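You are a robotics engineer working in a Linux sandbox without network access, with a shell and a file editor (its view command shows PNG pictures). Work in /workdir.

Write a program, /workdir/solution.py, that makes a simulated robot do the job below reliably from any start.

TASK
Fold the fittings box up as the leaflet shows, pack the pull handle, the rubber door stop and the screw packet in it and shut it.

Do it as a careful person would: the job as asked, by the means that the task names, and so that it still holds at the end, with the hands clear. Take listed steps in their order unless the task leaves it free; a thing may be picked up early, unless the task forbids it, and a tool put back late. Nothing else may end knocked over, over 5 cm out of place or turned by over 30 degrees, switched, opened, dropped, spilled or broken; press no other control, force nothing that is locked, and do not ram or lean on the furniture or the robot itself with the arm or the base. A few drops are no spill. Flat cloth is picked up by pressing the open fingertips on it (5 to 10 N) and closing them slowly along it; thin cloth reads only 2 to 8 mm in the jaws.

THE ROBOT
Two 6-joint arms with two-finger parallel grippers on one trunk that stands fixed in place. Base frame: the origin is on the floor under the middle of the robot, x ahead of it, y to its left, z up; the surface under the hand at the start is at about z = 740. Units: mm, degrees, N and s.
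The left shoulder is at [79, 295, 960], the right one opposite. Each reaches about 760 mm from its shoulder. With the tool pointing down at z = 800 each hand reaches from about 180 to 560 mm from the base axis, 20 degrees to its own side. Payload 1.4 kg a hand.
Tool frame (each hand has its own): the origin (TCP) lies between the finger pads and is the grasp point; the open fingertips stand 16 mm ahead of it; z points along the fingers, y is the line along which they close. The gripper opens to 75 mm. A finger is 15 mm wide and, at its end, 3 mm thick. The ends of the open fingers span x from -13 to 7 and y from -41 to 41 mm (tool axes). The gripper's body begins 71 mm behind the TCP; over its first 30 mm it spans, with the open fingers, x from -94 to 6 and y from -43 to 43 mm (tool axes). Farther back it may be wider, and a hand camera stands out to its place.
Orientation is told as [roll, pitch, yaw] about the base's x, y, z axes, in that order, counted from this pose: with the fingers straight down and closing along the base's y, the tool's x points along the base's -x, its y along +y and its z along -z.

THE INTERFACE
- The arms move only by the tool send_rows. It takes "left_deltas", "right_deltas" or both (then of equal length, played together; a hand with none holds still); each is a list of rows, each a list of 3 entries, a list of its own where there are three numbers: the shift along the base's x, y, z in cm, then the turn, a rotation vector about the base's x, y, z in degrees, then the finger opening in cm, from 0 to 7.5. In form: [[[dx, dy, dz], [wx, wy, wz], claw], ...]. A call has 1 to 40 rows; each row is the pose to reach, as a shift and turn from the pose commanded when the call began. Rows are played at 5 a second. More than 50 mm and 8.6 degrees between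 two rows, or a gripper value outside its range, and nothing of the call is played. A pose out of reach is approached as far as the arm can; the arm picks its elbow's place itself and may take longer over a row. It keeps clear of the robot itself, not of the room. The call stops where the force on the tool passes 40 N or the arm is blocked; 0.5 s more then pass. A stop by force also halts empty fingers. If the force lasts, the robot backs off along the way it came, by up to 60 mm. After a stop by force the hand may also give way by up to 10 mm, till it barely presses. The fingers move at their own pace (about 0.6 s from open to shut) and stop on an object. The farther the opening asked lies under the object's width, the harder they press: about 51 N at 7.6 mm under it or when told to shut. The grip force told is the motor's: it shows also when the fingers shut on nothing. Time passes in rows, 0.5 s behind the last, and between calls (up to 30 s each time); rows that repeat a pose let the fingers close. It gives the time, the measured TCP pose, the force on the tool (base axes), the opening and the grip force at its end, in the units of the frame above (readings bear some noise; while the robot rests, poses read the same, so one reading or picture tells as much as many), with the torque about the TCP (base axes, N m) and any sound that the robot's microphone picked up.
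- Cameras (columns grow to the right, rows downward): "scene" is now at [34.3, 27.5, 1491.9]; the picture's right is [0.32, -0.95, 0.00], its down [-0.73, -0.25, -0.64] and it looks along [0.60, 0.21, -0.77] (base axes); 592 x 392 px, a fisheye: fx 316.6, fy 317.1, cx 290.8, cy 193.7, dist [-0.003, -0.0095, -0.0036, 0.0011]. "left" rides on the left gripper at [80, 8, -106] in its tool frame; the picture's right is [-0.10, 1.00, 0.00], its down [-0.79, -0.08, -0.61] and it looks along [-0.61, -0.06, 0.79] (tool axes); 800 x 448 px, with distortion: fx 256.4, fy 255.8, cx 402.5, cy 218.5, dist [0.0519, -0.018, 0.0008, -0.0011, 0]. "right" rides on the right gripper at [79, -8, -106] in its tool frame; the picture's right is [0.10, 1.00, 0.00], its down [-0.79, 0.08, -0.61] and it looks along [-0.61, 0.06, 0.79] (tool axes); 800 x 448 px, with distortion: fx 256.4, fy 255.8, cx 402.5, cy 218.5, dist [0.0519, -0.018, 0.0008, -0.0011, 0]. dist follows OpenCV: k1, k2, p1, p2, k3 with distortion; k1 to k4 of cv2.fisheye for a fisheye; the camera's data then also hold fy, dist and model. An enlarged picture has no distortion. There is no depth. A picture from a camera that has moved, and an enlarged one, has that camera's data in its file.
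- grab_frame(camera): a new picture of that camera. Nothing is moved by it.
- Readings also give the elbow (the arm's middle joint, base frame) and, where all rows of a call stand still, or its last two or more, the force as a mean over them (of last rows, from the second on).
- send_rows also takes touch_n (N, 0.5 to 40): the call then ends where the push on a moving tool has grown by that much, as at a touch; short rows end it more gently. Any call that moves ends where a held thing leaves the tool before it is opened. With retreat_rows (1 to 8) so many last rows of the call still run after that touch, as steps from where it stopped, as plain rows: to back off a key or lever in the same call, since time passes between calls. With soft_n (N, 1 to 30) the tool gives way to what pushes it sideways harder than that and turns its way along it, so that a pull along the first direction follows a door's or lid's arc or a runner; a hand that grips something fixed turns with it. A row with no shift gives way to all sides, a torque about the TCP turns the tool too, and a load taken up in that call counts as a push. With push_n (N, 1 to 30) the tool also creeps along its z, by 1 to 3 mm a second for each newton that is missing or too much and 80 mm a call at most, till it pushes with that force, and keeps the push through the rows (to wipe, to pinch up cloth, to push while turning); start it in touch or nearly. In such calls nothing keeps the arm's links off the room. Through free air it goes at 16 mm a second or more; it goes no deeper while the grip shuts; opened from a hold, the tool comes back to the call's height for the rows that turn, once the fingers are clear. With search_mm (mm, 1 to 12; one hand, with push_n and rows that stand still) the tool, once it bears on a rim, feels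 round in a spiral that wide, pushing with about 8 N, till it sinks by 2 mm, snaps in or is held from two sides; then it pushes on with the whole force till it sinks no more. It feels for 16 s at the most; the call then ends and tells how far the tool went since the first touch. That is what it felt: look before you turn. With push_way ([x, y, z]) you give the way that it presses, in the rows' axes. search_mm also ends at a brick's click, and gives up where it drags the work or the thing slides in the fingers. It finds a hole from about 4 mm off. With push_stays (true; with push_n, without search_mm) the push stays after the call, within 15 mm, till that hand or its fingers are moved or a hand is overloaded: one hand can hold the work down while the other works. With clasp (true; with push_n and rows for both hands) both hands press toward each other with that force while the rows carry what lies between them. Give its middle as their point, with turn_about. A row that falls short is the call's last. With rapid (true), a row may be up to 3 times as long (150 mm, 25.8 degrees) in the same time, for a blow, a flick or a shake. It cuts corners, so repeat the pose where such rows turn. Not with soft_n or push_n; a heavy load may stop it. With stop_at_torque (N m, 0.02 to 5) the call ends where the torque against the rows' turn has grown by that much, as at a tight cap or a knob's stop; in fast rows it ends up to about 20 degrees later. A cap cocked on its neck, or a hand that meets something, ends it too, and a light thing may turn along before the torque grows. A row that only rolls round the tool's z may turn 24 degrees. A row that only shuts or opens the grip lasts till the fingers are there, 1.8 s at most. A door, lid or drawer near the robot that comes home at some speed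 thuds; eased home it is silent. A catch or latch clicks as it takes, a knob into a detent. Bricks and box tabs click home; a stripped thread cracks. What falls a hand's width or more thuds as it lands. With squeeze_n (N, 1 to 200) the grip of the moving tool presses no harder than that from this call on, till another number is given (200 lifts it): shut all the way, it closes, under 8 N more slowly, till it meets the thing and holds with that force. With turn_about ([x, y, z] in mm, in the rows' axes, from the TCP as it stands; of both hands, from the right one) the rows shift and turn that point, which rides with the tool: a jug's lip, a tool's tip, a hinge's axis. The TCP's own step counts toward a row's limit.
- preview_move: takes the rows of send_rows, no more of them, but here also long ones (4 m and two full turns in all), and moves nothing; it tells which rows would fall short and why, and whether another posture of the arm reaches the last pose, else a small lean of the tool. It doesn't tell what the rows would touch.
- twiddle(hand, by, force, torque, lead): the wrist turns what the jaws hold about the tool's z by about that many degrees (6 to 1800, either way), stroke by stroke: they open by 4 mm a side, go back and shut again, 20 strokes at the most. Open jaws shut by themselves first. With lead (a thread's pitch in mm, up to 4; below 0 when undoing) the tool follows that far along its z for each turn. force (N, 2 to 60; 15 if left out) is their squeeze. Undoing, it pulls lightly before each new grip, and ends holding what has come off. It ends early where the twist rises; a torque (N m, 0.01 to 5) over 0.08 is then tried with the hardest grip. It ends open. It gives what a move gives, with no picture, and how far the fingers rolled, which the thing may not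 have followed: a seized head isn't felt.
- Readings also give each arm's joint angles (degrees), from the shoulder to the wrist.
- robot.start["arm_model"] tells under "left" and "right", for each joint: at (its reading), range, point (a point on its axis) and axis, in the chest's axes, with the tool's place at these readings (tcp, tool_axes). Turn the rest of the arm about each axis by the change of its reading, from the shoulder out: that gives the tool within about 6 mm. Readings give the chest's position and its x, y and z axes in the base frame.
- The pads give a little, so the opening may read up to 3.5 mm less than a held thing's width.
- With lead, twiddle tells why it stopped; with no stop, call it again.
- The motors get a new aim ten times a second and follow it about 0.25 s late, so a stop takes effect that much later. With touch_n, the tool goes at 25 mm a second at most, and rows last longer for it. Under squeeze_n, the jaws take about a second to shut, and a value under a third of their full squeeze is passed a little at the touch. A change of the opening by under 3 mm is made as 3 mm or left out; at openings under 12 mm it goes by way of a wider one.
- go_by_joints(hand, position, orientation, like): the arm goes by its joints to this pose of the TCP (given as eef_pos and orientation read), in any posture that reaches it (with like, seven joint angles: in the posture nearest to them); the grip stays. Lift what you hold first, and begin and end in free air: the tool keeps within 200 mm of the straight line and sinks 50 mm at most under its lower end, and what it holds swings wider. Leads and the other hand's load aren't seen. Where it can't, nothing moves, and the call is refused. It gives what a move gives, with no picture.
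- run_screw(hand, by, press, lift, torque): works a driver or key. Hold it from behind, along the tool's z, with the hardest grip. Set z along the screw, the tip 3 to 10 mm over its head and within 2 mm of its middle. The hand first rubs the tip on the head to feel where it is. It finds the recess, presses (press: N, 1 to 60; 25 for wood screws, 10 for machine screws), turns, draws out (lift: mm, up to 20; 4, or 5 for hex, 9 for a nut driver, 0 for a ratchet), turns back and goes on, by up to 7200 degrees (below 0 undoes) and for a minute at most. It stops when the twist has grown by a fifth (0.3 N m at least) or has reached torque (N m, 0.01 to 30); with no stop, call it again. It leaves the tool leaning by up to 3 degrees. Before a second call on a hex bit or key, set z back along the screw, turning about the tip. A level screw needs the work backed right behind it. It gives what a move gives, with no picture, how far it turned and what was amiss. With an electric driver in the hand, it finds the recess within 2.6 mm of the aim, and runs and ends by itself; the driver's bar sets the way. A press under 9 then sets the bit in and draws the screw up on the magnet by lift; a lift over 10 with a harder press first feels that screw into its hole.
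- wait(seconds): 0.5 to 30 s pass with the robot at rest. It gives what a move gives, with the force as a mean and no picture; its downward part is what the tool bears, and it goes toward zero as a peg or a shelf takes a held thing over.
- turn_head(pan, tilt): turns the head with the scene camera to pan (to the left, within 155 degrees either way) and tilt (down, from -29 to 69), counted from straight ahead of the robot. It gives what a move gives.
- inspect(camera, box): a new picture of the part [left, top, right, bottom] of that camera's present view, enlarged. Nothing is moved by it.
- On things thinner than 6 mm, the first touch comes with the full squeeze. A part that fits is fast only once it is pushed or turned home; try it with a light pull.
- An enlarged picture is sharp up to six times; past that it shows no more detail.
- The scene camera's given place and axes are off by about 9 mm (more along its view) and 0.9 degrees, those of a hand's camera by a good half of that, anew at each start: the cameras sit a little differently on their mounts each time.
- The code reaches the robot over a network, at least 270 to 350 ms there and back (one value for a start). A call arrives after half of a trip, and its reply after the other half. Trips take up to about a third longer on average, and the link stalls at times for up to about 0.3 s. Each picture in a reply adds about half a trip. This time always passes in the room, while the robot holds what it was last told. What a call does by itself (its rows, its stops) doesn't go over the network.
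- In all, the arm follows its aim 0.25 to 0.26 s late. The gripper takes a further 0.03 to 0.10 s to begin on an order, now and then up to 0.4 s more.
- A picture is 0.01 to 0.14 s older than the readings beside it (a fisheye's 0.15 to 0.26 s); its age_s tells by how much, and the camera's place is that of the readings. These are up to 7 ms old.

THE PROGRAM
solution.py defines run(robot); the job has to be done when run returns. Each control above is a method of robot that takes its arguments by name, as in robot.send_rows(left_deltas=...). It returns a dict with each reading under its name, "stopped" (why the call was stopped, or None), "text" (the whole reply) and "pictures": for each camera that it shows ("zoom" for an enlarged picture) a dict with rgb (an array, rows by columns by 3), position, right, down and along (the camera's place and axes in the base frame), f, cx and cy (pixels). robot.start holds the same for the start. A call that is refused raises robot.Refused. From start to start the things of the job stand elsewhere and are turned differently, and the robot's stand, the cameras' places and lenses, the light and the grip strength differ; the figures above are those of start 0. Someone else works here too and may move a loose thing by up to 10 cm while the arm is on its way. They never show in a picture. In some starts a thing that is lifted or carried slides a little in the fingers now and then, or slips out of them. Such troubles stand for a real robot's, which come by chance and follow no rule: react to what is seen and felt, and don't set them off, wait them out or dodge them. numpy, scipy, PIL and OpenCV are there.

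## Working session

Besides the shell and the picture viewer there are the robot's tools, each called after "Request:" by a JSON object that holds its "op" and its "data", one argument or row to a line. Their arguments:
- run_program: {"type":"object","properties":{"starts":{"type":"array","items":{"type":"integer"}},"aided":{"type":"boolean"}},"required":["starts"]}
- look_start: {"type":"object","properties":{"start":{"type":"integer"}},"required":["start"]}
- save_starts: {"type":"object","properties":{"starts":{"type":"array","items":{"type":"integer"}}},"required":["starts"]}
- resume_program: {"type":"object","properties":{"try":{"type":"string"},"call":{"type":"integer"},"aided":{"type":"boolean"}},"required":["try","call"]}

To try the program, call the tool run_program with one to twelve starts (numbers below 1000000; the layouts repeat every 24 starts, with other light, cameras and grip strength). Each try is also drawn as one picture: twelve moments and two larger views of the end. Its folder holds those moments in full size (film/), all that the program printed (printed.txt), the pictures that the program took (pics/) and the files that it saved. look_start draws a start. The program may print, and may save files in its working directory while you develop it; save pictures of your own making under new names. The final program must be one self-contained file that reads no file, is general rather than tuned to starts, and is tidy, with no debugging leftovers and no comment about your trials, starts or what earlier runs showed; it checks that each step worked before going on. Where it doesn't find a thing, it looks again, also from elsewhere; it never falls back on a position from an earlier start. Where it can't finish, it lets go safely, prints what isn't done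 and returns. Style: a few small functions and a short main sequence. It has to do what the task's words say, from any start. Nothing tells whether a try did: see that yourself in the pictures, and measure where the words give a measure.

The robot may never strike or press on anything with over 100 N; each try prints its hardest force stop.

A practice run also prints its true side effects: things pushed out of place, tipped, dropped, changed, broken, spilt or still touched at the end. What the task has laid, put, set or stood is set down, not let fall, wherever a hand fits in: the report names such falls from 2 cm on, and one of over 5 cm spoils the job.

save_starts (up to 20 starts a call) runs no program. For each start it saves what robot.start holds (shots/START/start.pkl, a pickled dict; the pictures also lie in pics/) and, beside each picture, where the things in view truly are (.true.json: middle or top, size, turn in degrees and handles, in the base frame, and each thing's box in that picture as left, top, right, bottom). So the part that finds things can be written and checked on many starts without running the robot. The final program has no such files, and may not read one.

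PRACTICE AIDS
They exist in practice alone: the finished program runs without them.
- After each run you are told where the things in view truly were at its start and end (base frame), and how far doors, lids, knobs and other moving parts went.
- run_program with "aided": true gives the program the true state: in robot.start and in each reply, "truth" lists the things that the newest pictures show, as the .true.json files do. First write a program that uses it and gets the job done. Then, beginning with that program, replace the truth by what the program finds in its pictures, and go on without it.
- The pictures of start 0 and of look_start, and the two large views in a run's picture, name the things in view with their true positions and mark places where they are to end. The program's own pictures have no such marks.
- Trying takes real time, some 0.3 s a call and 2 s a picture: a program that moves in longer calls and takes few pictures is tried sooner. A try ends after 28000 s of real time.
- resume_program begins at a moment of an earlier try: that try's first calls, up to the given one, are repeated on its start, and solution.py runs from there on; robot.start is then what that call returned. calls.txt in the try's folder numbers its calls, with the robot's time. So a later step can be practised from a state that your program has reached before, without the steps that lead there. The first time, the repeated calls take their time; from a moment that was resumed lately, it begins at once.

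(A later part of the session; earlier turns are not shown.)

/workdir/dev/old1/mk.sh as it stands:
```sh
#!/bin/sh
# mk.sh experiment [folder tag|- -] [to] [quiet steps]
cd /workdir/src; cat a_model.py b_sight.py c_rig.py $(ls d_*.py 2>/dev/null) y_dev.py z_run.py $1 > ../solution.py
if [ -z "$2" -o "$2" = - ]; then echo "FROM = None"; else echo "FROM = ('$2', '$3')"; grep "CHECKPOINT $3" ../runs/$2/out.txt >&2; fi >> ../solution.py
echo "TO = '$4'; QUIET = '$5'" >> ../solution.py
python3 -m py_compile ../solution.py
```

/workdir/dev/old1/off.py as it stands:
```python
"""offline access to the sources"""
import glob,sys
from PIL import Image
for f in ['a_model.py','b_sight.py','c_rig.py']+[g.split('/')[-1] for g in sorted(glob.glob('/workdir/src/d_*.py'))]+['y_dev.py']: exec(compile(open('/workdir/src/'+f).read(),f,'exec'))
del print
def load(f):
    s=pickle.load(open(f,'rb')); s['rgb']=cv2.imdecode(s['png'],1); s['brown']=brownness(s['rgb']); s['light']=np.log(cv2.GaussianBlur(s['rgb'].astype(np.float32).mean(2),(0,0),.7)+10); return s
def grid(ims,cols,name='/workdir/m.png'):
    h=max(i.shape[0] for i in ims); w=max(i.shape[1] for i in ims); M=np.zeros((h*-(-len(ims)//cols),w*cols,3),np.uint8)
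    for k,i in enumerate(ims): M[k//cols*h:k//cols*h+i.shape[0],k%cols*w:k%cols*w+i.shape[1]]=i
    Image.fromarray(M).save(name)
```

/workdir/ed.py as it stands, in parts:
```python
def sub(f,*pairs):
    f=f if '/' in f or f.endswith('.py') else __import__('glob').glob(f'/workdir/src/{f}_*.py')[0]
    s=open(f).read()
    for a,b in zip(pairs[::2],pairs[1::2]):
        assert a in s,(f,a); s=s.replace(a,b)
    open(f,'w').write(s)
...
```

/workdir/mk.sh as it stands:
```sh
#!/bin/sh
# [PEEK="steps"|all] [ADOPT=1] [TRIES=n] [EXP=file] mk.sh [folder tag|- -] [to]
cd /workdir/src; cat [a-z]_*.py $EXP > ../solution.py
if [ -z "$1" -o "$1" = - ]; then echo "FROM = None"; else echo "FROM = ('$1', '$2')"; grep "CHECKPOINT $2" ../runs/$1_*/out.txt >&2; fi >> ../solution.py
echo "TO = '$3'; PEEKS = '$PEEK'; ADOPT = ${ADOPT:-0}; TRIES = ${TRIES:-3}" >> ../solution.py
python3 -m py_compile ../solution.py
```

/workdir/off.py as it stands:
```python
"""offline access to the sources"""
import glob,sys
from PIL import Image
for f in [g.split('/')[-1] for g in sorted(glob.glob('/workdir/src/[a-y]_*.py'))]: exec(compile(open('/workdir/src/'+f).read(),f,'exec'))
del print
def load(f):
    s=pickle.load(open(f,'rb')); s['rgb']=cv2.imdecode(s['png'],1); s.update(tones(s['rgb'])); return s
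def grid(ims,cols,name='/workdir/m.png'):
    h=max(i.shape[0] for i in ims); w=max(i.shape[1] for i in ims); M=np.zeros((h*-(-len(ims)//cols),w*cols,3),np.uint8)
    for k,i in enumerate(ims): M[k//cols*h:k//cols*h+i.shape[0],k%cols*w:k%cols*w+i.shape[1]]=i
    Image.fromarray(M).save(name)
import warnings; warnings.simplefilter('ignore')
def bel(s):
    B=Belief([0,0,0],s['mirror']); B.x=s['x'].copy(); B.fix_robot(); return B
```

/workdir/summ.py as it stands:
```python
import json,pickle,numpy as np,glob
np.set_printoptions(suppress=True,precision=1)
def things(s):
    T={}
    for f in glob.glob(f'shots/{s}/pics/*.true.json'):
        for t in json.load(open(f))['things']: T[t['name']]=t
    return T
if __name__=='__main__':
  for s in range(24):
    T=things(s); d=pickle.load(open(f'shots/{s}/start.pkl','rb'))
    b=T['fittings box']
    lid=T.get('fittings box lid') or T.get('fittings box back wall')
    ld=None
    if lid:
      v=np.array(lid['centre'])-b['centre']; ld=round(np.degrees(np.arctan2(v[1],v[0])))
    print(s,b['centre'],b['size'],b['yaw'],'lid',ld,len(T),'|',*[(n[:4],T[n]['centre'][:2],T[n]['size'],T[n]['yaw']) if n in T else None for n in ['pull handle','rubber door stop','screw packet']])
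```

```bash
cd /workdir && cat src/e_things.py src/g_shut.py src/x_main.py src/y_dev.py src/z_run.py
```

```text
# ---------------------------------------------------------------- the things to be packed

Grip = namedtuple("Grip", "cost hand point frame pitch width name place")
PACKING_PITCH = 12
SEEN = 0.5
# The hand's body, camera, wrist and fingers: their places from the fingertips in tool axes, and the room they want.
HAND = np.array([[-90, 0, -90, 60], [90, 0, -125, 70], [65, 0, -185, 85], [0, -45, -35, 12], [0, 45, -35, 12]])
BLANK_ROOM = whole((105, -185), (155, -135), (155, 135), (142, 250), (88, 314))
WORK_ROOM = whole((55, -230), (55, -190), (105, -190), (135, -140), (600, -140), (600, 315), (45, 315), (45, 350))


class Table:
    """A plan of the table: how far each spot is from what lies or stands there, and from the room the box needs."""

    def __init__(self, rig):
        belief, self.step = rig.belief, 4
        rgb, self.places = belief.plan(rig.shoot("scene"), (420, 0), 640, self.step, 0)
        on_the_way = [(self.places.reshape(-1, 3) - (x, y, 0)) @ turn(yaw * Z) * (1, belief.mirror, 1)
                      for x, y, yaw in np.linspace(belief.get("place"), work_place(belief), 8)]
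        covered = [within(BLANK_ROOM, points) for points in on_the_way] + [within(WORK_ROOM, on_the_way[-1])]
        covered = np.reshape(covered, (-1, *rgb.shape[:2]))
        off_box = self.step * distance_from(covered[0])
        self.free = bare_table(rgb, (off_box > 15) & (off_box < 50) & (self.places[..., 0] > 230)) | (off_box < 25)
        self.apart = self.step * distance_from(covered.any(0))

    def read(self, field, points):
        return sample(field, (np.asarray(points)[:, :2] - self.places[0, 0, :2])[:, ::-1] / self.step)

    def room(self, name, place):
        """How far each spot is from anything but this thing."""
        own = np.linalg.norm(self.places[..., :2] - place[:2], axis=2) < THINGS[name].size[0] / 2 + 28
        return self.step * distance_from(~(self.free | own))

    def trust(self, name, place):
        """1 if table or box lies round most of a thing that is seen at this place, down to a half if none does."""
        ring = rings((1, 0)) * (*np.add(THINGS[name].size, 56) / 2, 0) @ turn(place[2] * Z).T + place
        return min(1, 0.5 + 0.8 * self.read(self.free.astype(float), ring).mean())

    def in_the_way(self, name, place):
        length, width = THINGS[name].size
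        ends = place + np.outer((-0.5, 0, 0.5), turn(place[2] * Z) @ X * (length - width))
        return self.read(self.apart, ends).min() < width / 2 + 6

    def spare_spot(self, grip):
        """A free spot beside the box's room, where the same hand takes the thing easily."""
        hand, (length, width) = grip.hand, THINGS[grip.name].size
        apart = cv2.erode(self.apart, np.ones(((length - width) // self.step + 1, 1))) - width / 2
        reach = np.linalg.norm((self.places - shoulder(hand))[..., :2], axis=2)
        cost = (20 * np.maximum(0, 18 - apart) + 5 * np.maximum(0, abs(reach - 365) - 125)
                + 5 * np.maximum(0, abs(self.places[..., 1] - 290 * SIDE[hand]) - 130)
                + 5 * np.maximum(0, 280 + 2 * grip.pitch - self.places[..., 0])
                + 0.1 * np.linalg.norm(self.places[..., :2] - (400, 280 * SIDE[hand]), axis=2)
                - np.interp(self.room(grip.name, grip.place) - length / 2, (-60, 10, 80), (-300, 0, 40)))
        return self.places.reshape(-1, 3)[cost.argmin()]


def find_things(rig, table, missed):
    """Where the things lie, and at which heading; the hands' cameras look for what the head does not see."""
    found = {name: (0,) for name in THINGS}
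    for camera, side in (("scene", 1), ("scene", -1), *SIDE.items()):
        if camera == "scene":
            shot = rig.shoot(camera, (490, 270 * side), 340)
        elif min(found.values())[0] < SEEN:
            rig.move({camera: [within_reach(rig, camera, np.array([420, 250 * side, TABLE + 250]), gap=75)]}, hold=1)
            shot = rig.shoot(camera)
            hands_aside(rig)
        else:
            break
        spots = np.array(list(product(range(230, 800, 100), side * np.arange(50, 560, 100), [TABLE])))
        for name in THINGS:
            for score, *place in rig.belief.search_thing(shot, name, spots):
                misses = sum(np.hypot(*(miss - place)[:2]) < 25 for miss in missed)
                found[name] = max(found[name], (score * table.trust(name, place) * 0.9**misses, *place))
    if min(found.values())[0] < SEEN:
        raise Failed(f"the {min(found, key=found.get)} was not found")
    return {name: np.array(best[1:]) for name, best in found.items()}


def plan_grips(table, name, place):
    """Grips on a thing, the best first: upright, square, within the joints' ranges and clear of other things."""
    hand, room, grips = "left" if place[1] > 0 else "right", table.room(name, place), []
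    for (across, width), side, skew, pitch, roll in product(THINGS[name].grips.items(), (0, 180), (0, -10, 10, -20, 20),
                                                            (PACKING_PITCH, 0, 20, 28, 36, 43, 50), (0, -10, 10, -20, 20, -28, 28)):
        head, slant = place[2] + across + side + skew, abs(np.sin(np.radians(roll)))
        if width * slant > 8 or width + abs(skew) / 2 > 65:
            continue
        ahead = -turn(head * Z) @ X
        frame = turn(roll * ahead) @ attitude(head, pitch * ahead)
        point = np.array([*place[:2], TABLE + 2 + (width / 2 + 15) * slant])
        point += 6 * frame[:, 2] * (1, 1, 0) - ahead * max(0, pitch - 40)
        q = joint_angles(hand, point - frame @ TIP, frame)
        beyond = np.maximum(0, [24 - q[2], abs(q[3]) - 82, abs(q[4]) - 82, abs(q[5]) - 105, abs(head % 360 - 180) - 130])
        beyond = beyond.sum() + abs(allowed(hand, q) - q).sum()
        parts = point + HAND[:, :3] @ frame.T
        crowding = np.maximum(0, HAND[:, 3] - table.read(room, parts)) @ np.interp(parts[:, 2] - TABLE, (50, 110, 200), (1.25, 0.25, 0.1))
        cost = abs(pitch - PACKING_PITCH) + 2 * abs(roll) + 1.5 * abs(skew) + width / 2 + abs(q[5]) / 20
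        grips.append(Grip(cost + 30 * beyond + crowding, hand, point, frame, pitch, width + abs(skew) / 2, name, place))
    return sorted(grips, key=lambda grip: grip.cost)


def holds(rig, hand):
    return rig.gap(hand) > 5


def clear_of_body(rig, grip):
    """If the arm gets to a grip without meeting the robot, with some room to spare."""
    inward = unit((shoulder(grip.hand) - grip.point) * (1, 1, 0))
    q = joint_angles(grip.hand, grip.point + 8 * inward - 6 * Z - grip.frame @ TIP, grip.frame)
    rows = [rig.delta(grip.hand, rig.command[grip.hand], np.r_[allowed(grip.hand, q), 75])]
    return "would meet" not in rig.robot.preview_move(**{grip.hand + "_deltas": rows})["text"]


def pick_up(rig, grips):
    """Takes a thing, if the hand's camera still sees it there from close by; gives the grip, or None."""
    grip = next((grip for grip in grips[:60] if clear_of_body(rig, grip)), grips[0])
    hand, ahead = grip.hand, grip.frame[:, 2]
    hover = within_reach(rig, hand, grip.point - 55 * ahead + 25 * Z, grip.frame, 75)
    rig.move({hand: [above_shoulder(rig, hand), hover]}, hold=1)
    score, shift = rig.belief.check_thing(rig.shoot(hand), grip.name, grip.place)
    if score < SEEN:
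        return None
    near, down = (rig.base_key(grip.point + shift - back * ahead, grip.frame, min(75, grip.width + 30)) for back in (35, 0))
    rig.move({hand: [near, down]}, 18, hold=1)
    rig.move({hand: [key(gap=0)]}, hold=7, squeeze_n=15)
    rig.move({hand: [key(hover[AT], hover[HEAD], hover[LEAN])]}, 20)
    return grip if holds(rig, hand) else None


def set_down(rig, grip, height, point, frame):
    """Carries a thing at this height to over a point, lowers it there and lets go."""
    hand, start = grip.hand, rig.belief.to_base(rig.where(grip.hand))
    lifted, over = (within_reach(rig, hand, np.array([*at[:2], TABLE + height]), pose)
                    for at, pose in ((start, grip.frame), (point, frame)))
    near = within_reach(rig, hand, point + 55 * Z, frame)
    rig.move({hand: [lifted, over, near]}, 30)
    if holds(rig, hand):
        rig.move({hand: [within_reach(rig, hand, point, frame)]}, 16, hold=2)
        rig.move({hand: [key(gap=min(75, rig.gap(hand) + 16))]}, hold=2)
    rig.move({hand: [near, over, lifted] if height > 150 else [near, over]}, 30)


def move_aside(rig, table, grip):
    set_down(rig, grip, 85, table.spare_spot(grip) + Z, attitude(180, (min(grip.pitch, 10 + grip.pitch / 2), 0)))


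def packed(rig, name, place):
    """If a thing lies in the box, clear of where the flap and the wings come down."""
    length, width = THINGS[name].size
    ends = rig.belief.to_box(place + np.outer((-0.5, 0.5), turn(place[2] * Z) @ X * (length - width)))
    return rig.angle("front") > 80 and (abs(ends[:, :2] - (0, 10)) + width / 2 < (86, 64)).all()


def picked_up(rig, wanted):
    """Picks up the wanted things that are not in the box, the far ones last, till a new look shows none."""
    missed = []
    for _ in range(9):
        hands_aside(rig)
        look(rig)
        table = Table(rig)
        choices = [plan_grips(table, name, place) for name, place in find_things(rig, table, missed).items()
                   if not packed(rig, name, place) and wanted(table, name, place)]
        if not choices:
            return
        grips = min(choices, key=lambda grips: max(20, grips[0].pitch))
        grip = pick_up(rig, grips)
        if grip:
            yield table, grip
        else:
            missed.append(grips[0].place)
    raise Failed(f"the {grips[0].name} could not be brought to its place")


def clear_table(rig):
    """Moves things that lie in the box's room to within easy reach beside it."""
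    for table, grip in picked_up(rig, Table.in_the_way):
        move_aside(rig, table, grip)


def place_box(rig):
    for _ in range(5):
        if out_of_place(rig.belief) < 1:
            return
        slide_box(rig)
    raise Failed("the box could not be drawn into reach")


def pack(rig):
    """Lays the things in the box; the hand on the lid's side carries them over the standing lid."""
    for table, grip in picked_up(rig, lambda *_: True):
        if grip.pitch > 20:
            move_aside(rig, table, grip)
        else:
            frame = turn(rig.belief.get("place")[2] * Z) @ attitude(180, ((grip.pitch + 3 * PACKING_PITCH) / 4, 0))
            point = rig.belief.to_base((*THINGS[grip.name].place, CARD + 1))
            set_down(rig, grip, 225 if grip.hand == rig.hands()[1] else 95, point, frame)




# ---------------------------------------------------------------- shutting

TUCKED = [{"back": back, "lid": slope - back, "flap": 268 - slope} for back in (80, 85, 90) for slope in range(168, 185, 2)]


def astride(lid, reach, tilt, along=0, down=0):
    """One finger on the lid, so far from its crease; the other lies beyond the lid's end, by tilt degrees lower."""
    at, frame = on_panel("lid", [-10, 125.6 + reach, -1], {"back": 90, "lid": lid})
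    return key(at, 180, (0, lid + tilt - 90), 74, 37, frame @ (0, -along, down))


def prop(push):
    """The shut fingers against the back wall."""
    return key((-10, 80, 38), 180, (0, -60), 0, 0, (0, -push, -push / 5))


def against_prop(rig, *stages):
    front, back = rig.hands()
    rig.move({front: [astride(*stage) for stage in stages], back: [prop(stage[3] + 1) for stage in stages]}, 10, hold=1)
    peek(rig, front)


def bring_lid_over(rig):
    """Swings the lid over the box while the other hand bears on the front wall; then that hand takes the lid over."""
    front, back = rig.hands()
    rig.move({front: [key((0, -60, 115), 92, (0, 48), 60, 0), key((0, -60, 63))]})
    rig.move({front: [key((0, -60, 52)), key(force=-12 * Z)]}, 12)
    look(rig)
    wall, lid = rig.angle("back"), rig.angle("lid")
    stages = between(("back", "lid", "reach", "push"), (wall - 15, lid, 112, 0), (88, max(lid, 8), 112, 1),
                     (90, max(lid, 44), 95, 1.5), (90, 58, 85, 2))
    rig.move({back: [key((-10, 345, 150), 180, (0, -30), 0, 0), key((-10, 300, 65), lean=(0, -52))]})
    rig.move({back: [on_lid(**stage) for stage in stages] + [key(force=-2 * Z)]}, 18)
    peek(rig, front)
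    rig.move({front: [key((0, -60, 60)), key((0, -125, 68)), key((-10, -150, 130), 180, (0, 25), 74), astride(48, 135, 62)]}, 25)
    rig.move({front: [astride(54, 122, 52), astride(60, 122, 45, down=1.2)]}, 12)
    rig.move({back: [on_lid(90, 45, 80, 0), key((-10, 105, 70)), key((-10, 100, 38), lean=(0, -60))]}, 25)
    rig.move({back: [prop(0.5)]}, 12)
    peek(rig, front)


def tuck_flap(rig):
    """Bends the flap in till it lies along the finger, and lowers it behind the front wall; tells if it went in."""
    front, _ = rig.hands()
    against_prop(rig, (60, 118, 20, 0, 1.2), (59, 99, 10, 0.5, 1.5), (59, 88, 21, 1.5, 1.7))
    against_prop(rig, (59, 75, 26, 5, 2))
    for push, tilt in ((8, 25), (11, 28)):
        against_prop(rig, (60, 66, tilt, push, 2))
        against_prop(rig, (74, 66, 22, push, 2))
        against_prop(rig, (75, 72, 21, 0, 1.5), (76, 82, 17, 0, 1.5))
        against_prop(rig, (88, 84, -10, 0, 6))
        if rig.where(front)[2] < 64:
            return True
    return False


def shut(rig):
    front, back = rig.hands()
    ajar = [{**folds, "flap": rig.angle("flap")} for folds in OPEN if folds["back"] < 67]
    bring_lid_over(rig)
    if tuck_flap(rig):
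        against_prop(rig, (91, 84, -14, 0, 10))
        rig.move({back: [prop(5)]}, 8, hold=1)
        peek(rig, front)
    rig.move({back: [key((-10, 100, 40))]}, 12)
    for hand in (back, front):
        make_way(rig, hand)
    rig.robot.wait(seconds=5)
    look(rig, TUCKED + ajar)
    if rig.angle("back") + rig.angle("lid") < 174:
        raise Failed("the lid is not shut")
# ---------------------------------------------------------------- the job

STEPS = [clear_table, place_box, fold_sides, fold_back_ears, fold_front_ears, fold_front, fold_wings, fold_flap,
         raise_back, pack, shut]


def let_go(rig):
    for hand in SIDE:
        if rig.where(hand)[2] < 80:
            make_way(rig, hand)


def attempt(rig, step, tries=3):
    """Does a step; when it fails, looks at the box, draws it back to its place and does what is left of the step."""
    for done in range(tries):
        try:
            if done and step in STEPS[2:]:
                hands_aside(rig)
                look(rig)
                place_box(rig)
            return step(rig)
        except Failed:
            if done == tries - 1:
                raise
        finally:
            let_go(rig)


def run(robot):
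    rig = Rig(robot)
    try:
        for step in [calibrate] + STEPS:
            attempt(rig, step)
    except (Failed, robot.Refused) as trouble:
        print(f"Not done from '{step.__name__}' on: {trouble}")
    hands_aside(rig)
# ---- development hooks
import sys, os, pickle, time, builtins, json
np.set_printoptions(suppress=True, precision=1, linewidth=220)
_out = None
def print(*a):
    global _out
    _out = _out or open('out.txt', 'w'); _out.write(' '.join(map(str, a)) + '\n'); _out.flush()
def startno(): return int(os.getcwd().split('start')[-1].split('_')[0])
class Tap:
    def __init__(s, robot, n=0): s._r = robot; s.n = n; s.start = robot.start; s.Refused = robot.Refused; s.T = {}; s.fresh = {}
    def __getattr__(s, name):
        def call(**kw):
            r = getattr(s._r, name)(**kw); s.n += 1
            if name in ('grab_frame', 'inspect') and r.get('truth'):
                s.fresh = {t['name']: t for t in r['truth']}; s.T.update(s.fresh)
            if name in ('send_rows', 'go_by_joints'):
                extra = [l for l in r['text'].split('\n') if not l.startswith(('t:', 'left_', 'right_', 'chest', 'head', 'truth', 'stops so far')) and 'joints allow' not in l]
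                if extra or r['stopped']: print('NOTE', s.n, [e[:260] for e in extra])
            return r
        return call
def true_name(n, mirror):
    n = n.replace('far', 'right' if mirror > 0 else 'left').replace('near', 'left' if mirror > 0 else 'right').replace('wing', 'lid wing')
    return 'fittings box ' + {'front': 'front wall', 'top': 'wall top', 'inner': 'inner wall', 'back': 'back wall', 'flap': 'lid flap'}.get(n, n)
def short(n): return ''.join(w[0] for w in n.split()) if ' ' in n else n
def true_place(T, mirror):
    b = T['fittings box']; yaw = (b['yaw'] + 90) % 180 - 90
    return np.array([*b['centre'][:2], yaw])
def true_angles(T, mirror): return {n: T[true_name(n, mirror)]['now'] for n in CREASES if true_name(n, mirror) in T}
_allowed = allowed; _warn = [0]
def allowed(hand, q):
    c = _allowed(hand, q); s = RIG and RIG[0]
    if s and sys._getframe(1).f_code.co_name == 'move' and abs(c - q).max() > .5 and _warn[0] != s.robot.n: _warn[0] = s.robot.n; print('CLIP', s.robot.n + 1, hand, q)
    return c
_S = np.array([[0, 0, 7, 3, 4], [0, -12, -5, -43, 19], [0, -96, 15, -72, 10], [0, -88, -54, -89, 14], [0, -11, 13, -81, 16], [0, -18, -19, -89, 8], [0, -38, -3, -127, 6], [0, 85, -2, -117, 9], [0, 32, 4, -119, 2], [1, 2, -8, -25, 39], [1, 30, -3, -4, 28], [1, -65, -11, 1, 29], [2, -2, 7, 0, 65], [2, -1, 2, -60, 33], [2, 0, 0, -130, 35]], float)
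def clearance(qs):
    C = []
    for h, sg in SIDE.items():
        q = qs[h]; g = (q[6] if len(q) > 6 else RIG[0].last[h][GAP]) / 2
        S = np.r_[_S, [[0, x, s * (g + y), z, r] for s in (1, -1) for x, y, z, r in ((3, 2, 12, 4), (0, 8, -15, 9), (-8, 15, -52, 16), (-50, 10, -55, 12))]]
        p, a, R = chain(h, q); f = S[:, 0].astype(int)
        Rs = np.array([R, turn(q[0] * Z) @ turn(sum(q[1:4]) * Y), turn(q[0] * Z) @ turn(sum(q[1:3]) * Y)])
        C.append(p[[-1, 4, 3]][f] + np.einsum('kij,kj->ki', Rs[f], S[:, 1:4] * [1, sg, 1]))
    return (np.linalg.norm(C[0][:, None] - C[1], axis=2) - S[:, 4][:, None] - S[:, 4]).min()
_play = Rig.play
def play(s, rows, options):
    c = min(clearance({**s.command, **r}) for r in rows)
    if c < 25: print('CLOSE', s.robot.n + 1, round(c))
    return _play(s, rows, options)
Rig.play = play
_move = Rig.move
def move(s, ways, *a, **kw):
    r = _move(s, ways, *a, **kw)
    for h in ways:
        k = s.last[h]; F = np.array(s.reply[h + '_force']) @ s.belief.frame()[1]
        pickle.dump((s.robot.n, h, s.aim[h], s.command[h], read_joints(s.reply, h), s.ways[h], k, r), open('moves.pkl', 'ab'))
        if VERBOSE[0]: print(f"{s.robot.n} {h[0]} at={k[AT].round()} o={k[3:6].round()+0} d={(s.where(h) - k[AT]).round()+0} f={k[FORCE].round()+0} F={0-F.round()} g={s.gap(h):.0f}".replace('. ', ' ').replace('.]', ']').replace('  ', ' ').replace('  ', ' ').replace('[ ', '').replace('[', '').replace(']', ''))
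    return r
Rig.move = move; VERBOSE = [1]
_shoot = Rig.shoot
def shoot(s, name, *a, **kw):
    shot = _shoot(s, name, *a, **kw); os.makedirs('shots', exist_ok=True)
    pickle.dump({**{k: v for k, v in shot.items() if k not in ('brown', 'rgb', 'slope', 'fluting')}, 'png': cv2.imencode('.png', shot['rgb'])[1], 'T': s.robot.fresh, 'n': s.robot.n, 'x': s.belief.x.copy(), 'mirror': s.belief.mirror, 'args': a}, open(f'shots/{s.robot.n:03d}.pkl', 'wb'))
    return shot
Rig.shoot = shoot
TOLD = {}
def tell(rig, tag=''):
    T = rig.robot.fresh; m = rig.belief.mirror
    N = {short(n): a for n, a in true_angles(T, m).items()}
    if 'fittings box' in T: N.update(zip(('x', 'y', 'yaw', 'tilt'), [*true_place(T, m), T['fittings box']['tilt']]))
    N = {n: a for n, a in N.items() if abs(a - TOLD.get(n, 0)) > 1.6}; TOLD.update(N)
    print('   T', rig.robot.n, ' '.join(f'{n}={a:.0f}' for n, a in N.items()), tag)
def peek(rig, cam):
    if PEEK[0]: rig.shoot(cam); tell(rig)
PEEK = [0]
_look = look
def look(rig, *choices):
    B = rig.belief; names = [n for c in choices for n in c[0]]
    try: _look(rig, *choices)
    except Failed as e:
        print('LOOKFAIL', e)
        raise
    pickle.dump((rig.robot.n, choices), open('looks.pkl', 'ab'))
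    T = rig.robot.fresh; A = true_angles(T, B.mirror)
    tag = '| saw ' + ' '.join(f'{short(n)}={rig.angle(n):.0f}' + (f'({A[n]:.0f})' if abs(A.get(n, rig.angle(n)) - rig.angle(n)) > 3 else '') for n in names) + f' fit {SHARE[-1]:.2f}'
    tell(rig, tag + (f" err {B.get('place') - true_place(T, B.mirror)}" if 'fittings box' in T else f" at {B.get('place')}"))
    if ADOPT:
        B.set_folds({n: A[n] for n in names if n in A})
        if 'front' in names and A.get('front', 0) > 84 and A.get('top', 0) + A.get('inner', 99) > 165: B.set_folds(LOCKED)
_update = Belief.update; SHARE = []
def update(s, *a): SHARE.append(_update(s, *a)); return SHARE[-1]
Belief.update = update
_search = Belief.search_thing; _check = Belief.check_thing; RIG = []; SCORES = {}
def search_thing(s, shot, name, spots):
    r = _search(s, shot, name, spots); SCORES.setdefault(name, []).extend(r); return r
def check_thing(s, shot, name, place):
    r = _check(s, shot, name, place)
    if RIG: print('   near', name[:6], f'{r[0]:.2f}', r[1].round()); pickle.dump((RIG[0].robot.n, name, place), open('checks.pkl', 'ab'))
    return r
Belief.search_thing = search_thing; Belief.check_thing = check_thing
_find = find_things; FOUND = {}
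def find_things(rig, *a):
    SCORES.clear(); f = _find(rig, *a); T = rig.robot.T; o = []
    for n, p in f.items():
        if np.linalg.norm(p[:2] - FOUND.get(n, 0)) > 4:
            M = np.array(SCORES[n]); d = np.linalg.norm(M[:, 1:3] - p[:2], axis=1)
            o.append(f"{n[:4]} {p.round().astype(int).tolist()} {M[d < 9, 0].max():.2f}/{M[d > 70, 0].max():.2f}" + (f" e{np.linalg.norm(p[:2] - T[n]['centre'][:2]):.0f}" if n in T else ''))
        FOUND[n] = p[:2]
    print('   found', rig.robot.n, *o)
    return f
_pick = pick_up
def pick_up(rig, grips):
    g = _pick(rig, grips)
    print('PICK', rig.robot.n, grips[0].name[:4], g and f'cost {g.cost:.0f} pitch {g.pitch} gap {rig.gap(g.hand):.0f}'); return g
def save(rig, tag):
    d = {k: v for k, v in rig.__dict__.items() if k not in ('robot', 'reply', 'belief')}
    pickle.dump((d, rig.belief.__dict__, rig.robot.n), open(f'ck_{tag}.pkl', 'wb')); print('CHECKPOINT', tag, rig.robot.n, f"t={rig.reply['t']:.0f}")
def restore(robot, folder, tag):
    d, b, n = pickle.load(open(f'/workdir/runs/{folder}_start{startno()}/ck_{tag}.pkl', 'rb'))
    rig = Rig(Tap(robot, n)); rig.__dict__.update(d); rig.belief = Belief([0, 0, 0], 1); rig.belief.__dict__.update(b)
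    return rig
class Failed(Exception):
    def __init__(s, m): super().__init__(m); print('FAILED', RIG and RIG[0].robot.n, m, np.round(SHARE[-8:], 2).tolist() if 'agree' in m else '')
def run(robot):
    steps = [calibrate] + STEPS; names = [f.__name__ for f in steps]
    if FROM is None: rig = Rig(Tap(robot))
    else: rig = restore(robot, *FROM); steps = steps[names.index(FROM[1]) + 1:]
    RIG[:] = [rig]
    for f in steps:
        VERBOSE[0] = 1; PEEK[0] = PEEKS == 'all' or f.__name__ in PEEKS.split()
        try: attempt(rig, f, TRIES)
        except Failed as e: print('GAVE UP', e); break
        if f is calibrate: print('shares', np.round(SHARE, 2).tolist(), rig.belief.get('place') - true_place(rig.robot.T, 1) if rig.robot.T else '')
        save(rig, f.__name__)
        if f.__name__ == TO: return
    hands_aside(rig)
```

```bash
cd /workdir && cat src/f_fold.py; cat plan.py ed.py
```

```text
# ---------------------------------------------------------------- folding

def on_panel(name, flat, angles):
    """Where a point of the flat blank lies at these folds, and its panel's axes."""
    frame, shift = fold(angles)[name]
    return frame @ flat + shift, frame


def hold(rig, hand, at, lean, press=22):
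    """Pins the card to the table with shut fingers."""
    at = np.array([*at, CARD])
    rig.move({hand: [key(at + 80 * Z, 180, (0, lean), 0, 0), key(at + 10 * Z)]})
    rig.move({hand: [key(at), key(force=-press * Z)]}, 12)
    look(rig)


def outer_pad(head, way, gap):
    return np.sign(attitude(head, (0, 0))[:, 1] @ way) * gap / 2


def rolled(head, lean, way, angle):
    """The heading and lean of a hand that has turned with a panel by this angle."""
    return head_and_lean(turn(np.cross(way, Z) * angle) @ attitude(head, lean))


def start_fold(rig, hand, edge, way, depth, head, lean, roll=47):
    """Catches a flat panel's edge with one finger, pins the card behind its crease with the other and rolls it up."""
    at, gap, press = np.array([*edge, CARD]) - (depth + 7) * way, depth + 15, -23 * Z - 4 * way
    pad = -outer_pad(head, way, gap)
    rolling = [key(at + 4 * way, *rolled(head, lean, way, angle), depth - 12 if angle > 25 else 0, pad * depth / gap,
                   press + (Z + 0.4 * way) * angle / 5) for angle in (0, 12, 24, 33, roll)]
    for tilt in (-2, -1, -3, -2, 0):
        rig.move({hand: [key(at + 70 * Z, *rolled(head, lean, way, tilt), gap, pad), key(at + 10 * Z)]})
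        rig.move({hand: [key(at), key(force=press), key(gap=0, force=press)]}, 10, hold=3, squeeze_n=19)
        rig.move({hand: rolling[:3]}, 28, hold=2)
        caught = rig.gap(hand) > depth - 16
        if caught:
            rig.move({hand: rolling[3:]}, 28, hold=1)
        rig.move({hand: [key(at + 4 * way + 3 * Z), key(gap=gap, pad=pad), key(at + 45 * Z, head, lean)]})
        if caught:
            return
    raise Failed("a panel's edge could not be lifted")


def bend(rig, hand, name, edge, poses, force, head, lean, wedge=2):
    """Takes a panel's raised edge with the inside of the outer finger and carries it through these folds."""
    way, path = PANELS[name][2], []
    for share, angles in zip(np.linspace(0, 1, len(poses)), poses):
        at, frame = on_panel(name, [*edge, 0], angles)
        tilt = -wedge * max(0, 1 - 2.5 * share)
        pose, finger = rolled(head, lean, way, tilt), turn(np.cross(way, Z) * tilt) @ Z
        at = at - 2 * frame @ way - 10 * (finger if frame[:, 2] @ finger > 0 else frame @ way)
        path.append(key([*at[:2], max(at[2], 2)], *pose, force=frame[:, 2] * force * (0.25 + 0.75 * share)))
    at = path[0][AT] + (11 + wedge / 5) * way
    rig.move({hand: [key(at + 35 * Z, path[0][HEAD], path[0][LEAN], 70, outer_pad(head, way, 70)), key(at)]})
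    rig.move({hand: path}, 14, hold=1)
    rig.insist(hand, unit(path[-1][FORCE]), 2 * force)
    peek(rig, hand)
    back = [key(waypoint[AT] + 2 * Z) for waypoint in path[-2:len(path) * 2 // 5 - 1:-1]]
    rig.move({hand: back + [key(back[-1][AT] + 10 * way), key(back[-1][AT] + 10 * way + 55 * Z)]}, 14)


def sweep(name, first, last, count=10):
    return [{name: angle} for angle in np.linspace(first, last, count)]


def any_fold(name):
    return sweep(name, -60, 140, 101) if name.endswith(" ear") else sweep(name, 0, 140, 71)


def between(names, *stages):
    steps = [np.linspace(a, b, 4)[:3] for a, b in zip(stages, stages[1:])] + [stages[-1:]]
    return [dict(zip(names, angles)) for angles in np.concatenate(steps)]


def fold_panel(rig, hand, name, edge, head, lean, peak, force, least):
    """Folds a flat panel so far over that it stays at the least angle or more when it has sprung back."""
    _, crease, way, _ = PANELS[name]
    for _ in range(3):
        if rig.angle(name) >= least:
            return
        if rig.angle(name) < 16:
            start_fold(rig, hand, edge, way, np.subtract(edge, crease) @ way[:2], head, lean)
        bend(rig, hand, name, edge, sweep(name, max(22, rig.angle(name) - 20), peak), force, head, lean)
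        make_way(rig, hand)
        look(rig, any_fold(name))
    if rig.angle(name) < least:
        raise Failed(f"the {name} does not stay up")


def fold_sides(rig):
    front, back = rig.hands()
    hold(rig, back, (-15, 55), -38)
    for name, u, lean in (("far side", 150.5, 20), ("near side", -150.5, 5)):
        fold_panel(rig, front, name, (u, -50), 270, (0, lean), peak=148, force=7, least=68)


def swing_ear(rig, hand, name, lever):
    """Swings a standing ear in with the outer finger, tip first and rising, so that it does not dig in."""
    parent, crease, way, _ = PANELS[name]
    (u, v), path = np.sign(crease), []
    for angle in np.linspace(min(rig.angle(name) - 28, -38), 112, 8):
        at, frame = on_panel(name, np.array([u * (112 + max(0, angle) / 25), crease[1], -5]) + lever * way,
                             {parent: 74 if angle > 0 else 90, name: angle})
        path.append(key(at, 180 - 90 * v, (np.interp(angle, (-40, 0), (0, 14)) * frame[0, 2], -36 * v), force=0.7 * frame[:, 2]))
    at, head = path[0][AT], path[0][HEAD]
    rig.move({hand: [key(at + 75 * Z, head, path[0][LEAN], 72, outer_pad(head, u * X, 72)), key(at)]})
    rig.move({hand: path}, 16, hold=1)
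    peek(rig, hand)
    rig.move({hand: [key(path[4][AT]), key(path[3][AT] + 12 * way + 10 * Z), key(path[3][AT] + 12 * way + 65 * Z)]}, 25)


def pinch_ear(rig, hand, name, width):
    """Straddles a side wall, which doubles its ear back, and squeezes the two together."""
    u, v = np.sign(PANELS[name][1])
    away, over = np.array([u * 110, v * 128, 24]), np.array([u * 99, v * 52, 24])
    rig.move({hand: [key(away + 55 * Z, 180 - 90 * v, (0, -25 * v), 60, 0), key(away)]})
    rig.move({hand: [key(over)]}, 16)
    rig.move({hand: [key(over - u * (width / 2 - 4) * X, gap=width)]}, hold=3, squeeze_n=200)
    peek(rig, hand)
    rig.move({hand: [key(over, gap=50), key(over + 28 * v * Y), key(over + 28 * v * Y + 55 * Z)]}, 25)


def fold_ears(rig, hand, end, width, least):
    for name in (f"near {end} ear", f"far {end} ear"):
        look(rig, any_fold(name))
        for lever, share in ((43, 1), (37, 0.8), (46, 0.6)):
            if rig.angle(name) >= least:
                break
            if rig.angle(name) < 55:
                swing_ear(rig, hand, name, lever)
            pinch_ear(rig, hand, name, width * share)
            make_way(rig, hand)
            rig.belief.set_folds({name: 90})
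            look(rig, any_fold(PANELS[name][0]), any_fold(name))
        if rig.angle(name) < least:
            raise Failed(f"the {name} does not stay in")


def fold_back_ears(rig):
    front, back = rig.hands()
    hold(rig, front, (-15, -28), 30, 14)
    fold_ears(rig, back, "back", width=12, least=85)


def fold_front_ears(rig):
    """These ears are left to spring out a little, so that they lie against the front wall when it comes up."""
    front, back = rig.hands()
    hold(rig, back, (-15, 55), -38, 14)
    fold_ears(rig, front, "front", width=31, least=64)


FRONT = ("front", "top", "inner")
LOCKED = {"front": 90, "top": 80, "inner": 100, "near side": 90, "far side": 90, "near front ear": 90, "far front ear": 90}
UNLOCKED = [dict(zip(FRONT, (wall, 0.7 * curl, 0.3 * curl))) for wall in range(0, 80, 4) for curl in range(0, 140, 10)]


def along_top(wall, top, depth=58, gap=None):
    """Fingers that reach so far down over the inner wall and the wall's top, at these folds."""
    at, _ = on_panel("top", [-18, depth - 181, CARD / 2], {"front": wall, "top": top})
    return key(at, 180, (0, 90 - wall - top), gap, 0)


def crease_top(rig, hand):
    """Takes the inner wall and the narrow wall top together and bends them over, so that they will clear the ears."""
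    wall, top = rig.angle("front"), rig.angle("top") + rig.angle("inner")
    rig.move({hand: [along_top(wall, top, -25, 44)]})
    rig.move({hand: [along_top(wall, top)]}, 20)
    rig.move({hand: [key(gap=0)]}, hold=6, squeeze_n=20)
    peek(rig, hand)
    rig.move({hand: [along_top(*folds) for folds in np.linspace((wall, top), (42, 96), 5)]}, 30, hold=1)
    peek(rig, hand)
    rig.move({hand: [along_top(47, 48)]}, 30)
    rig.move({hand: [key(gap=36), along_top(47, 48, -20)]}, 25)


def on_inner(*stages):
    """The inner finger on the inner wall, through stages of three folds and a push along v and z."""
    return [key(on_panel("inner", [-10, -166, 0], stage)[0], 180, (0, 0), 66, 33, (0, stage["v"], stage["z"]))
            for stage in between(FRONT + ("v", "z"), *stages)]


def roll_over(rig, hand):
    """Presses the inner wall down over the ears; easing off in between lets them slide back to the front wall."""
    wall, *curl = (rig.angle(name) for name in FRONT)
    level, eased, down = (68, 82, 50, -2, -8), (84, 58, 29, 0.5, -2.5), (84, 80, 58, -2, -9)
    path = on_inner((wall - 15, *curl, 0, 0), (min(76, 150 - sum(curl)), *curl, 1, -1), level)
    rig.move({hand: [key(path[0][AT] + 40 * Z, 180, (0, 0), 66, 33), path[0]]})
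    rig.move({hand: path}, 14)
    peek(rig, hand)
    for _ in range(4):
        rig.move({hand: on_inner(level, eased)}, 8, hold=2)
        peek(rig, hand)
        rig.move({hand: on_inner(eased, down)}, 14)
        peek(rig, hand)
        if rig.where(hand)[2] < 38:
            rig.move({hand: on_inner(down, (88, 84, 74, -5, -4))}, 14)
            peek(rig, hand)
            return True
    return False


def lock_tabs(rig, hand):
    """Squeezes the inner wall against the front wall; rolling the fingers lifts it over the floor or drives it down."""
    rig.move({hand: [key(gap=0, pad=18, force=(0, -4, -2))]}, 8, hold=2, squeeze_n=200)
    peek(rig, hand)
    for squeeze, roll in ((24, 14), (30, 18), (36, 22), (30, 22)):
        lifting = [key((-10, -72, 19), lean=(0, roll), pad=0)] if rig.gap(hand) > 14 else []
        rig.move({hand: lifting + [key((-10, -73, 17), lean=(0, 0), pad=0)]}, 12, hold=3, squeeze_n=200)
        heard = rig.reply["text"]
        peek(rig, hand)
        if 5 < rig.gap(hand) < 14:
            rig.move({hand: [key(lean=(0, -roll), force=(0, -8, -8))]}, 12, hold=3, squeeze_n=squeeze)
            peek(rig, hand)
        if "click" in heard + rig.reply["text"]:
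            break
    rig.move({hand: [key(), key(gap=36), key(lean=(0, 0))]}, 12)


def fold_front(rig):
    front, back = rig.hands()
    hold(rig, back, (-20, 55), -42)
    if rig.angle("front") < 25:
        start_fold(rig, front, (-25, -178), -Y, 50, 180, (0, 0), 38)
        poses = between(FRONT, (0, 5, 5), (45, 10, 15), (84, 14, 18))
        bend(rig, front, "inner", (-20, -178), poses, 1.5, 180, (0, 0), 35)
        make_way(rig, front)
        look(rig, UNLOCKED)
    if rig.angle("front") < 25:
        raise Failed("the front wall does not stay up")
    if sum(rig.angle(name) for name in FRONT) < 78:
        crease_top(rig, front)
        make_way(rig, front)
        look(rig, UNLOCKED)
    if roll_over(rig, front):
        lock_tabs(rig, front)
    make_way(rig, front)
    look(rig, [LOCKED] + [{**{name: rig.angle(name) for name in LOCKED}, **folds} for folds in UNLOCKED])
    if rig.angle("front") < 90:
        raise Failed("the front wall's tabs are not in their slots")


def fold_wings(rig):
    front, back = rig.hands()
    hold(rig, front, (-15, 136), 25)
    for name, u in (("far wing", 138), ("near wing", -138)):
        fold_panel(rig, back, name, (u, 228), 90, (0, -20), peak=162, force=7, least=86)


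def fold_flap(rig):
    """The flap is only half folded: its spring against the front wall is what keeps the lid shut."""
    front, back = rig.hands()
    hold(rig, front, (-15, -12), 32)
    fold_panel(rig, back, "flap", (-15, 310), 180, (0, 0), peak=92, force=3, least=44)


def lift_lid(rig, hand):
    """Takes the standing flap and draws the lid and the back wall up by it, so that a finger fits under them."""
    flap = rig.angle("flap")
    path = [key(on_panel("flap", [-30, 292, 1.5], {"back": a, "lid": -max(0, a - 40) / 2, "flap": flap})[0],
                *rolled(180, (10, 0), Y, min(a, 20 + a / 2) + flap - 90)) for a in np.linspace(lid_slope(rig), 64, 9)]
    rig.move({hand: [key(path[0][AT] + 50 * turn(flap * X) @ Y, path[0][HEAD], path[0][LEAN], 40, 0), path[0]]})
    rig.move({hand: [key(gap=0)]}, hold=7, squeeze_n=20)
    rig.move({hand: path}, 30, hold=1)
    peek(rig, hand)
    rig.move({hand: path[:2:-1]}, 30)
    rig.move({hand: [key(gap=40)]}, hold=1)
    rig.move({hand: [key(path[3][AT] + (0, 5, 40)), key(path[3][AT] + (0, 90, 30))]})


def lid_slope(rig):
    _, v, z = on_panel("lid", [0, 268.5, 0], rig.belief.angles())[0]
    return np.degrees(np.arctan2(z, v - 76.5))


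def on_lid(back, lid, reach, push):
    """A fingertip on the lid's outside at these folds, so far from its crease."""
    at, frame = on_panel("lid", [-10, 125.6 + reach, -3], {"back": back, "lid": lid})
    return key(at, 180, (0, -52), 0, 0, push * frame[:, 2])


def raise_back(rig):
    """Reaches under the lid and pushes on it near its crease, which brings the back wall up."""
    front, back = rig.hands()
    hold(rig, front, (-15, 20), 42)
    if lid_slope(rig) < 10:
        lift_lid(rig, back)
        look(rig, OPEN)
    if lid_slope(rig) < 10:
        raise Failed("the lid does not stay off the table")
    rig.move({back: [key((-10, 345, 110), 180, (0, -30), 0, 0), key((-10, 310, 16), lean=(0, -52))]})
    rig.move({back: [key((-10, 238, 14)), key((-10, 212, 62)), on_lid(42, 14, 100, 0), on_lid(52, 22, 90, 0),
                     on_lid(55, 22, 35, 0)]}, 22)
    peek(rig, back)
    rig.move({back: [on_lid(70, 20, 30, 2), on_lid(92, 20, 30, 3)]}, 18, hold=1)
    peek(rig, back)
    rig.move({back: [key((-10, 120, 60)), key((-10, 200, 40)), key((-10, 320, 40))]}, 25)
    make_way(rig, back)
    look(rig, OPEN)
    if lid_slope(rig) < 28:
        raise Failed("the back wall does not stay up")


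"""plan.py run... : the best grips at each run's first Table picture"""
from off import *
import sys,time
from summ import things
for r in sys.argv[1:]:
    s=load(f'runs/{r}/shots/027.pkl'); rig=Rig.__new__(Rig); rig.belief=bel(s); rig.shoot=lambda *a:s; t=Table(rig); T=things(int(r.split('start')[1])%24); T.update(s['T']); o=[]
    off=rig.belief.get('place')-true_place(T,1)
    for n in THINGS:
        if n not in T: continue
        p=np.array([*(T[n]['centre'][:2]+off[:2]),T[n]['yaw']%180*(n[0]!='r')]); t0=time.time(); g=plan_grips(t,n,p)[0]
        o.append(f"{n[:4]} {p[:2].round().astype(int).tolist()} c{g.cost:.0f} p{g.pitch} h{head_and_lean(g.frame)[0]:.0f} {t.read(t.room(n,p),g.point+HAND[:,:3]@g.frame.T).clip(0,99).astype(int).tolist()}".replace(', ',','))
    print(r,*o,f'{time.time()-t0:.1f}s')
def sub(f,*pairs):
    f=f if '/' in f or f.endswith('.py') else __import__('glob').glob(f'/workdir/src/{f}_*.py')[0]
    s=open(f).read()
    for a,b in zip(pairs[::2],pairs[1::2]):
        assert a in s,(f,a); s=s.replace(a,b)
    open(f,'w').write(s)
def put(f,text):
    """replace (or append) top-level defs / methods by name"""
    import re,glob
    f=glob.glob(f'/workdir/src/{f}_*.py')[0]; s=open(f).read(); text=text.strip('\n')
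    ind=re.match(' *',text)[0]; name=re.match(r' *((def|class) \w+)',text)[1]
    m=re.search(rf'^{ind}{name}\b.*?(?=\n+ {{0,{len(ind)}}}\S|\n*\Z)',s,re.S|re.M); assert m,name
    open(f,'w').write(s[:m.start()]+text+s[m.end():])
```

```bash
cd /workdir && cat /tmp/l; python3 - <<'E'
from ed import *
sub('e','''their places from the fingertips in tool axes, and the room they want.
HAND = np.array([[-90, 0, -90, 60], [90, 0, -125, 70], [65, 0, -185, 85], [0, -45, -35, 12], [0, 45, -35, 12]])''','''their places from the fingertips in tool axes, and the room they want.
HAND = np.array([[-90, 0, -90, 60], [90, 0, -125, 70], [65, 0, -185, 85]]
                + [[0, side * y, z, 12] for side in (-1, 1) for y, z in ((36, 0), (40, -18), (45, -35))])''')
E
ADOPT=0 PEEK="fold_front shut" TRIES=3 ./mk.sh - - && python3 plan.py $(cat /tmp/l) | cut -c1-260
```

```text
055_start1
059_start2
059_start3
069_start4
059_start5
059_start6
069_start7
069_start9
069_start10
055_start18
055_start1 pull [586,308] c15 p12 h145 [99,64,64,90,85,79,77,71,65] rubb [445,264] c21 p12 h135 [99,81,89,99,99,99,68,65,60] scre [678,-93] c54 p43 h218 [52,99,99,31,40,50,65,78,91] 0.1s
059_start2 pull [253,370] c35 p12 h282 [24,48,43,98,99,99,49,44,38] rubb [524,320] c19 p12 h180 [99,99,99,99,99,99,99,99,99] scre [459,-216] c38 p12 h218 [0,99,95,35,37,38,22,18,13] 0.1s
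059_start3 pull [518,174] c12 p12 h90 [99,99,99,99,99,95,99,99,99] rubb [351,221] c30 p12 h75 [36,83,80,19,16,12,89,93,97] scre [748,-392] c69 p50 h188 [56,98,94,32,43,54,22,15,13] 0.1s
069_start4 pull [526,349] c46 p0 h133 [99,0,20,90,92,95,58,55,52] rubb [336,323] c24 p12 h120 [99,72,72,99,95,89,92,86,81] scre [455,-375] c40 p12 h225 [58,57,65,90,94,99,22,18,13] 0.1s
059_start5 pull [662,240] c84 p12 h116 [99,33,33,99,99,99,99,99,99] rubb [516,334] c20 p12 h195 [60,99,99,92,94,95,64,60,56] scre [652,-370] c59 p43 h121 [53,66,89,60,50,43,42,32,21] 0.1s
059_start6 pull [540,219] c25 p0 h103 [80,60,85,99,99,99,99,99,99] rubb [252,162] c27 p12 h90 [59,63,63,23,19,14,95,99,99] scre [468,-440] c36 p12 h157 [89,44,33,65,64,63,33,28,22] 0.1s
069_start7 pull [641,201] c28 p28 h182 [45,99,99,50,52,55,84,93,99] rubb [461,341] c21 p12 h150 [99,71,82,99,99,99,60,55,49] scre [673,-353] c51 p36 h196 [37,99,99,37,48,57,22,18,10] 0.1s
069_start9 pull [323,314] c36 p12 h240 [99,22,22,99,99,99,48,43,38] rubb [463,455] c22 p12 h180 [57,76,76,99,99,96,43,38,33] scre [509,-253] c23 p12 h124 [99,99,99,99,99,99,99,99,99] 0.1s
069_start10 pull [426,370] c11 p12 h160 [99,68,79,99,99,99,59,55,49] rubb [220,415] c120 p12 h284 [0,77,85,48,54,61,12,11,8] scre [746,-297] c75 p50 h177 [54,99,99,39,37,33,25,15,7] 0.1s
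055_start18 pull [521,390] c16 p12 h260 [44,99,99,99,99,96,99,99,99] rubb [714,456] c128 p43 h229 [44,56,40,12,8,3,56,66,66] scre [616,-103] c46 p28 h190 [18,99,99,49,57,66,30,28,18] 0.1s
```

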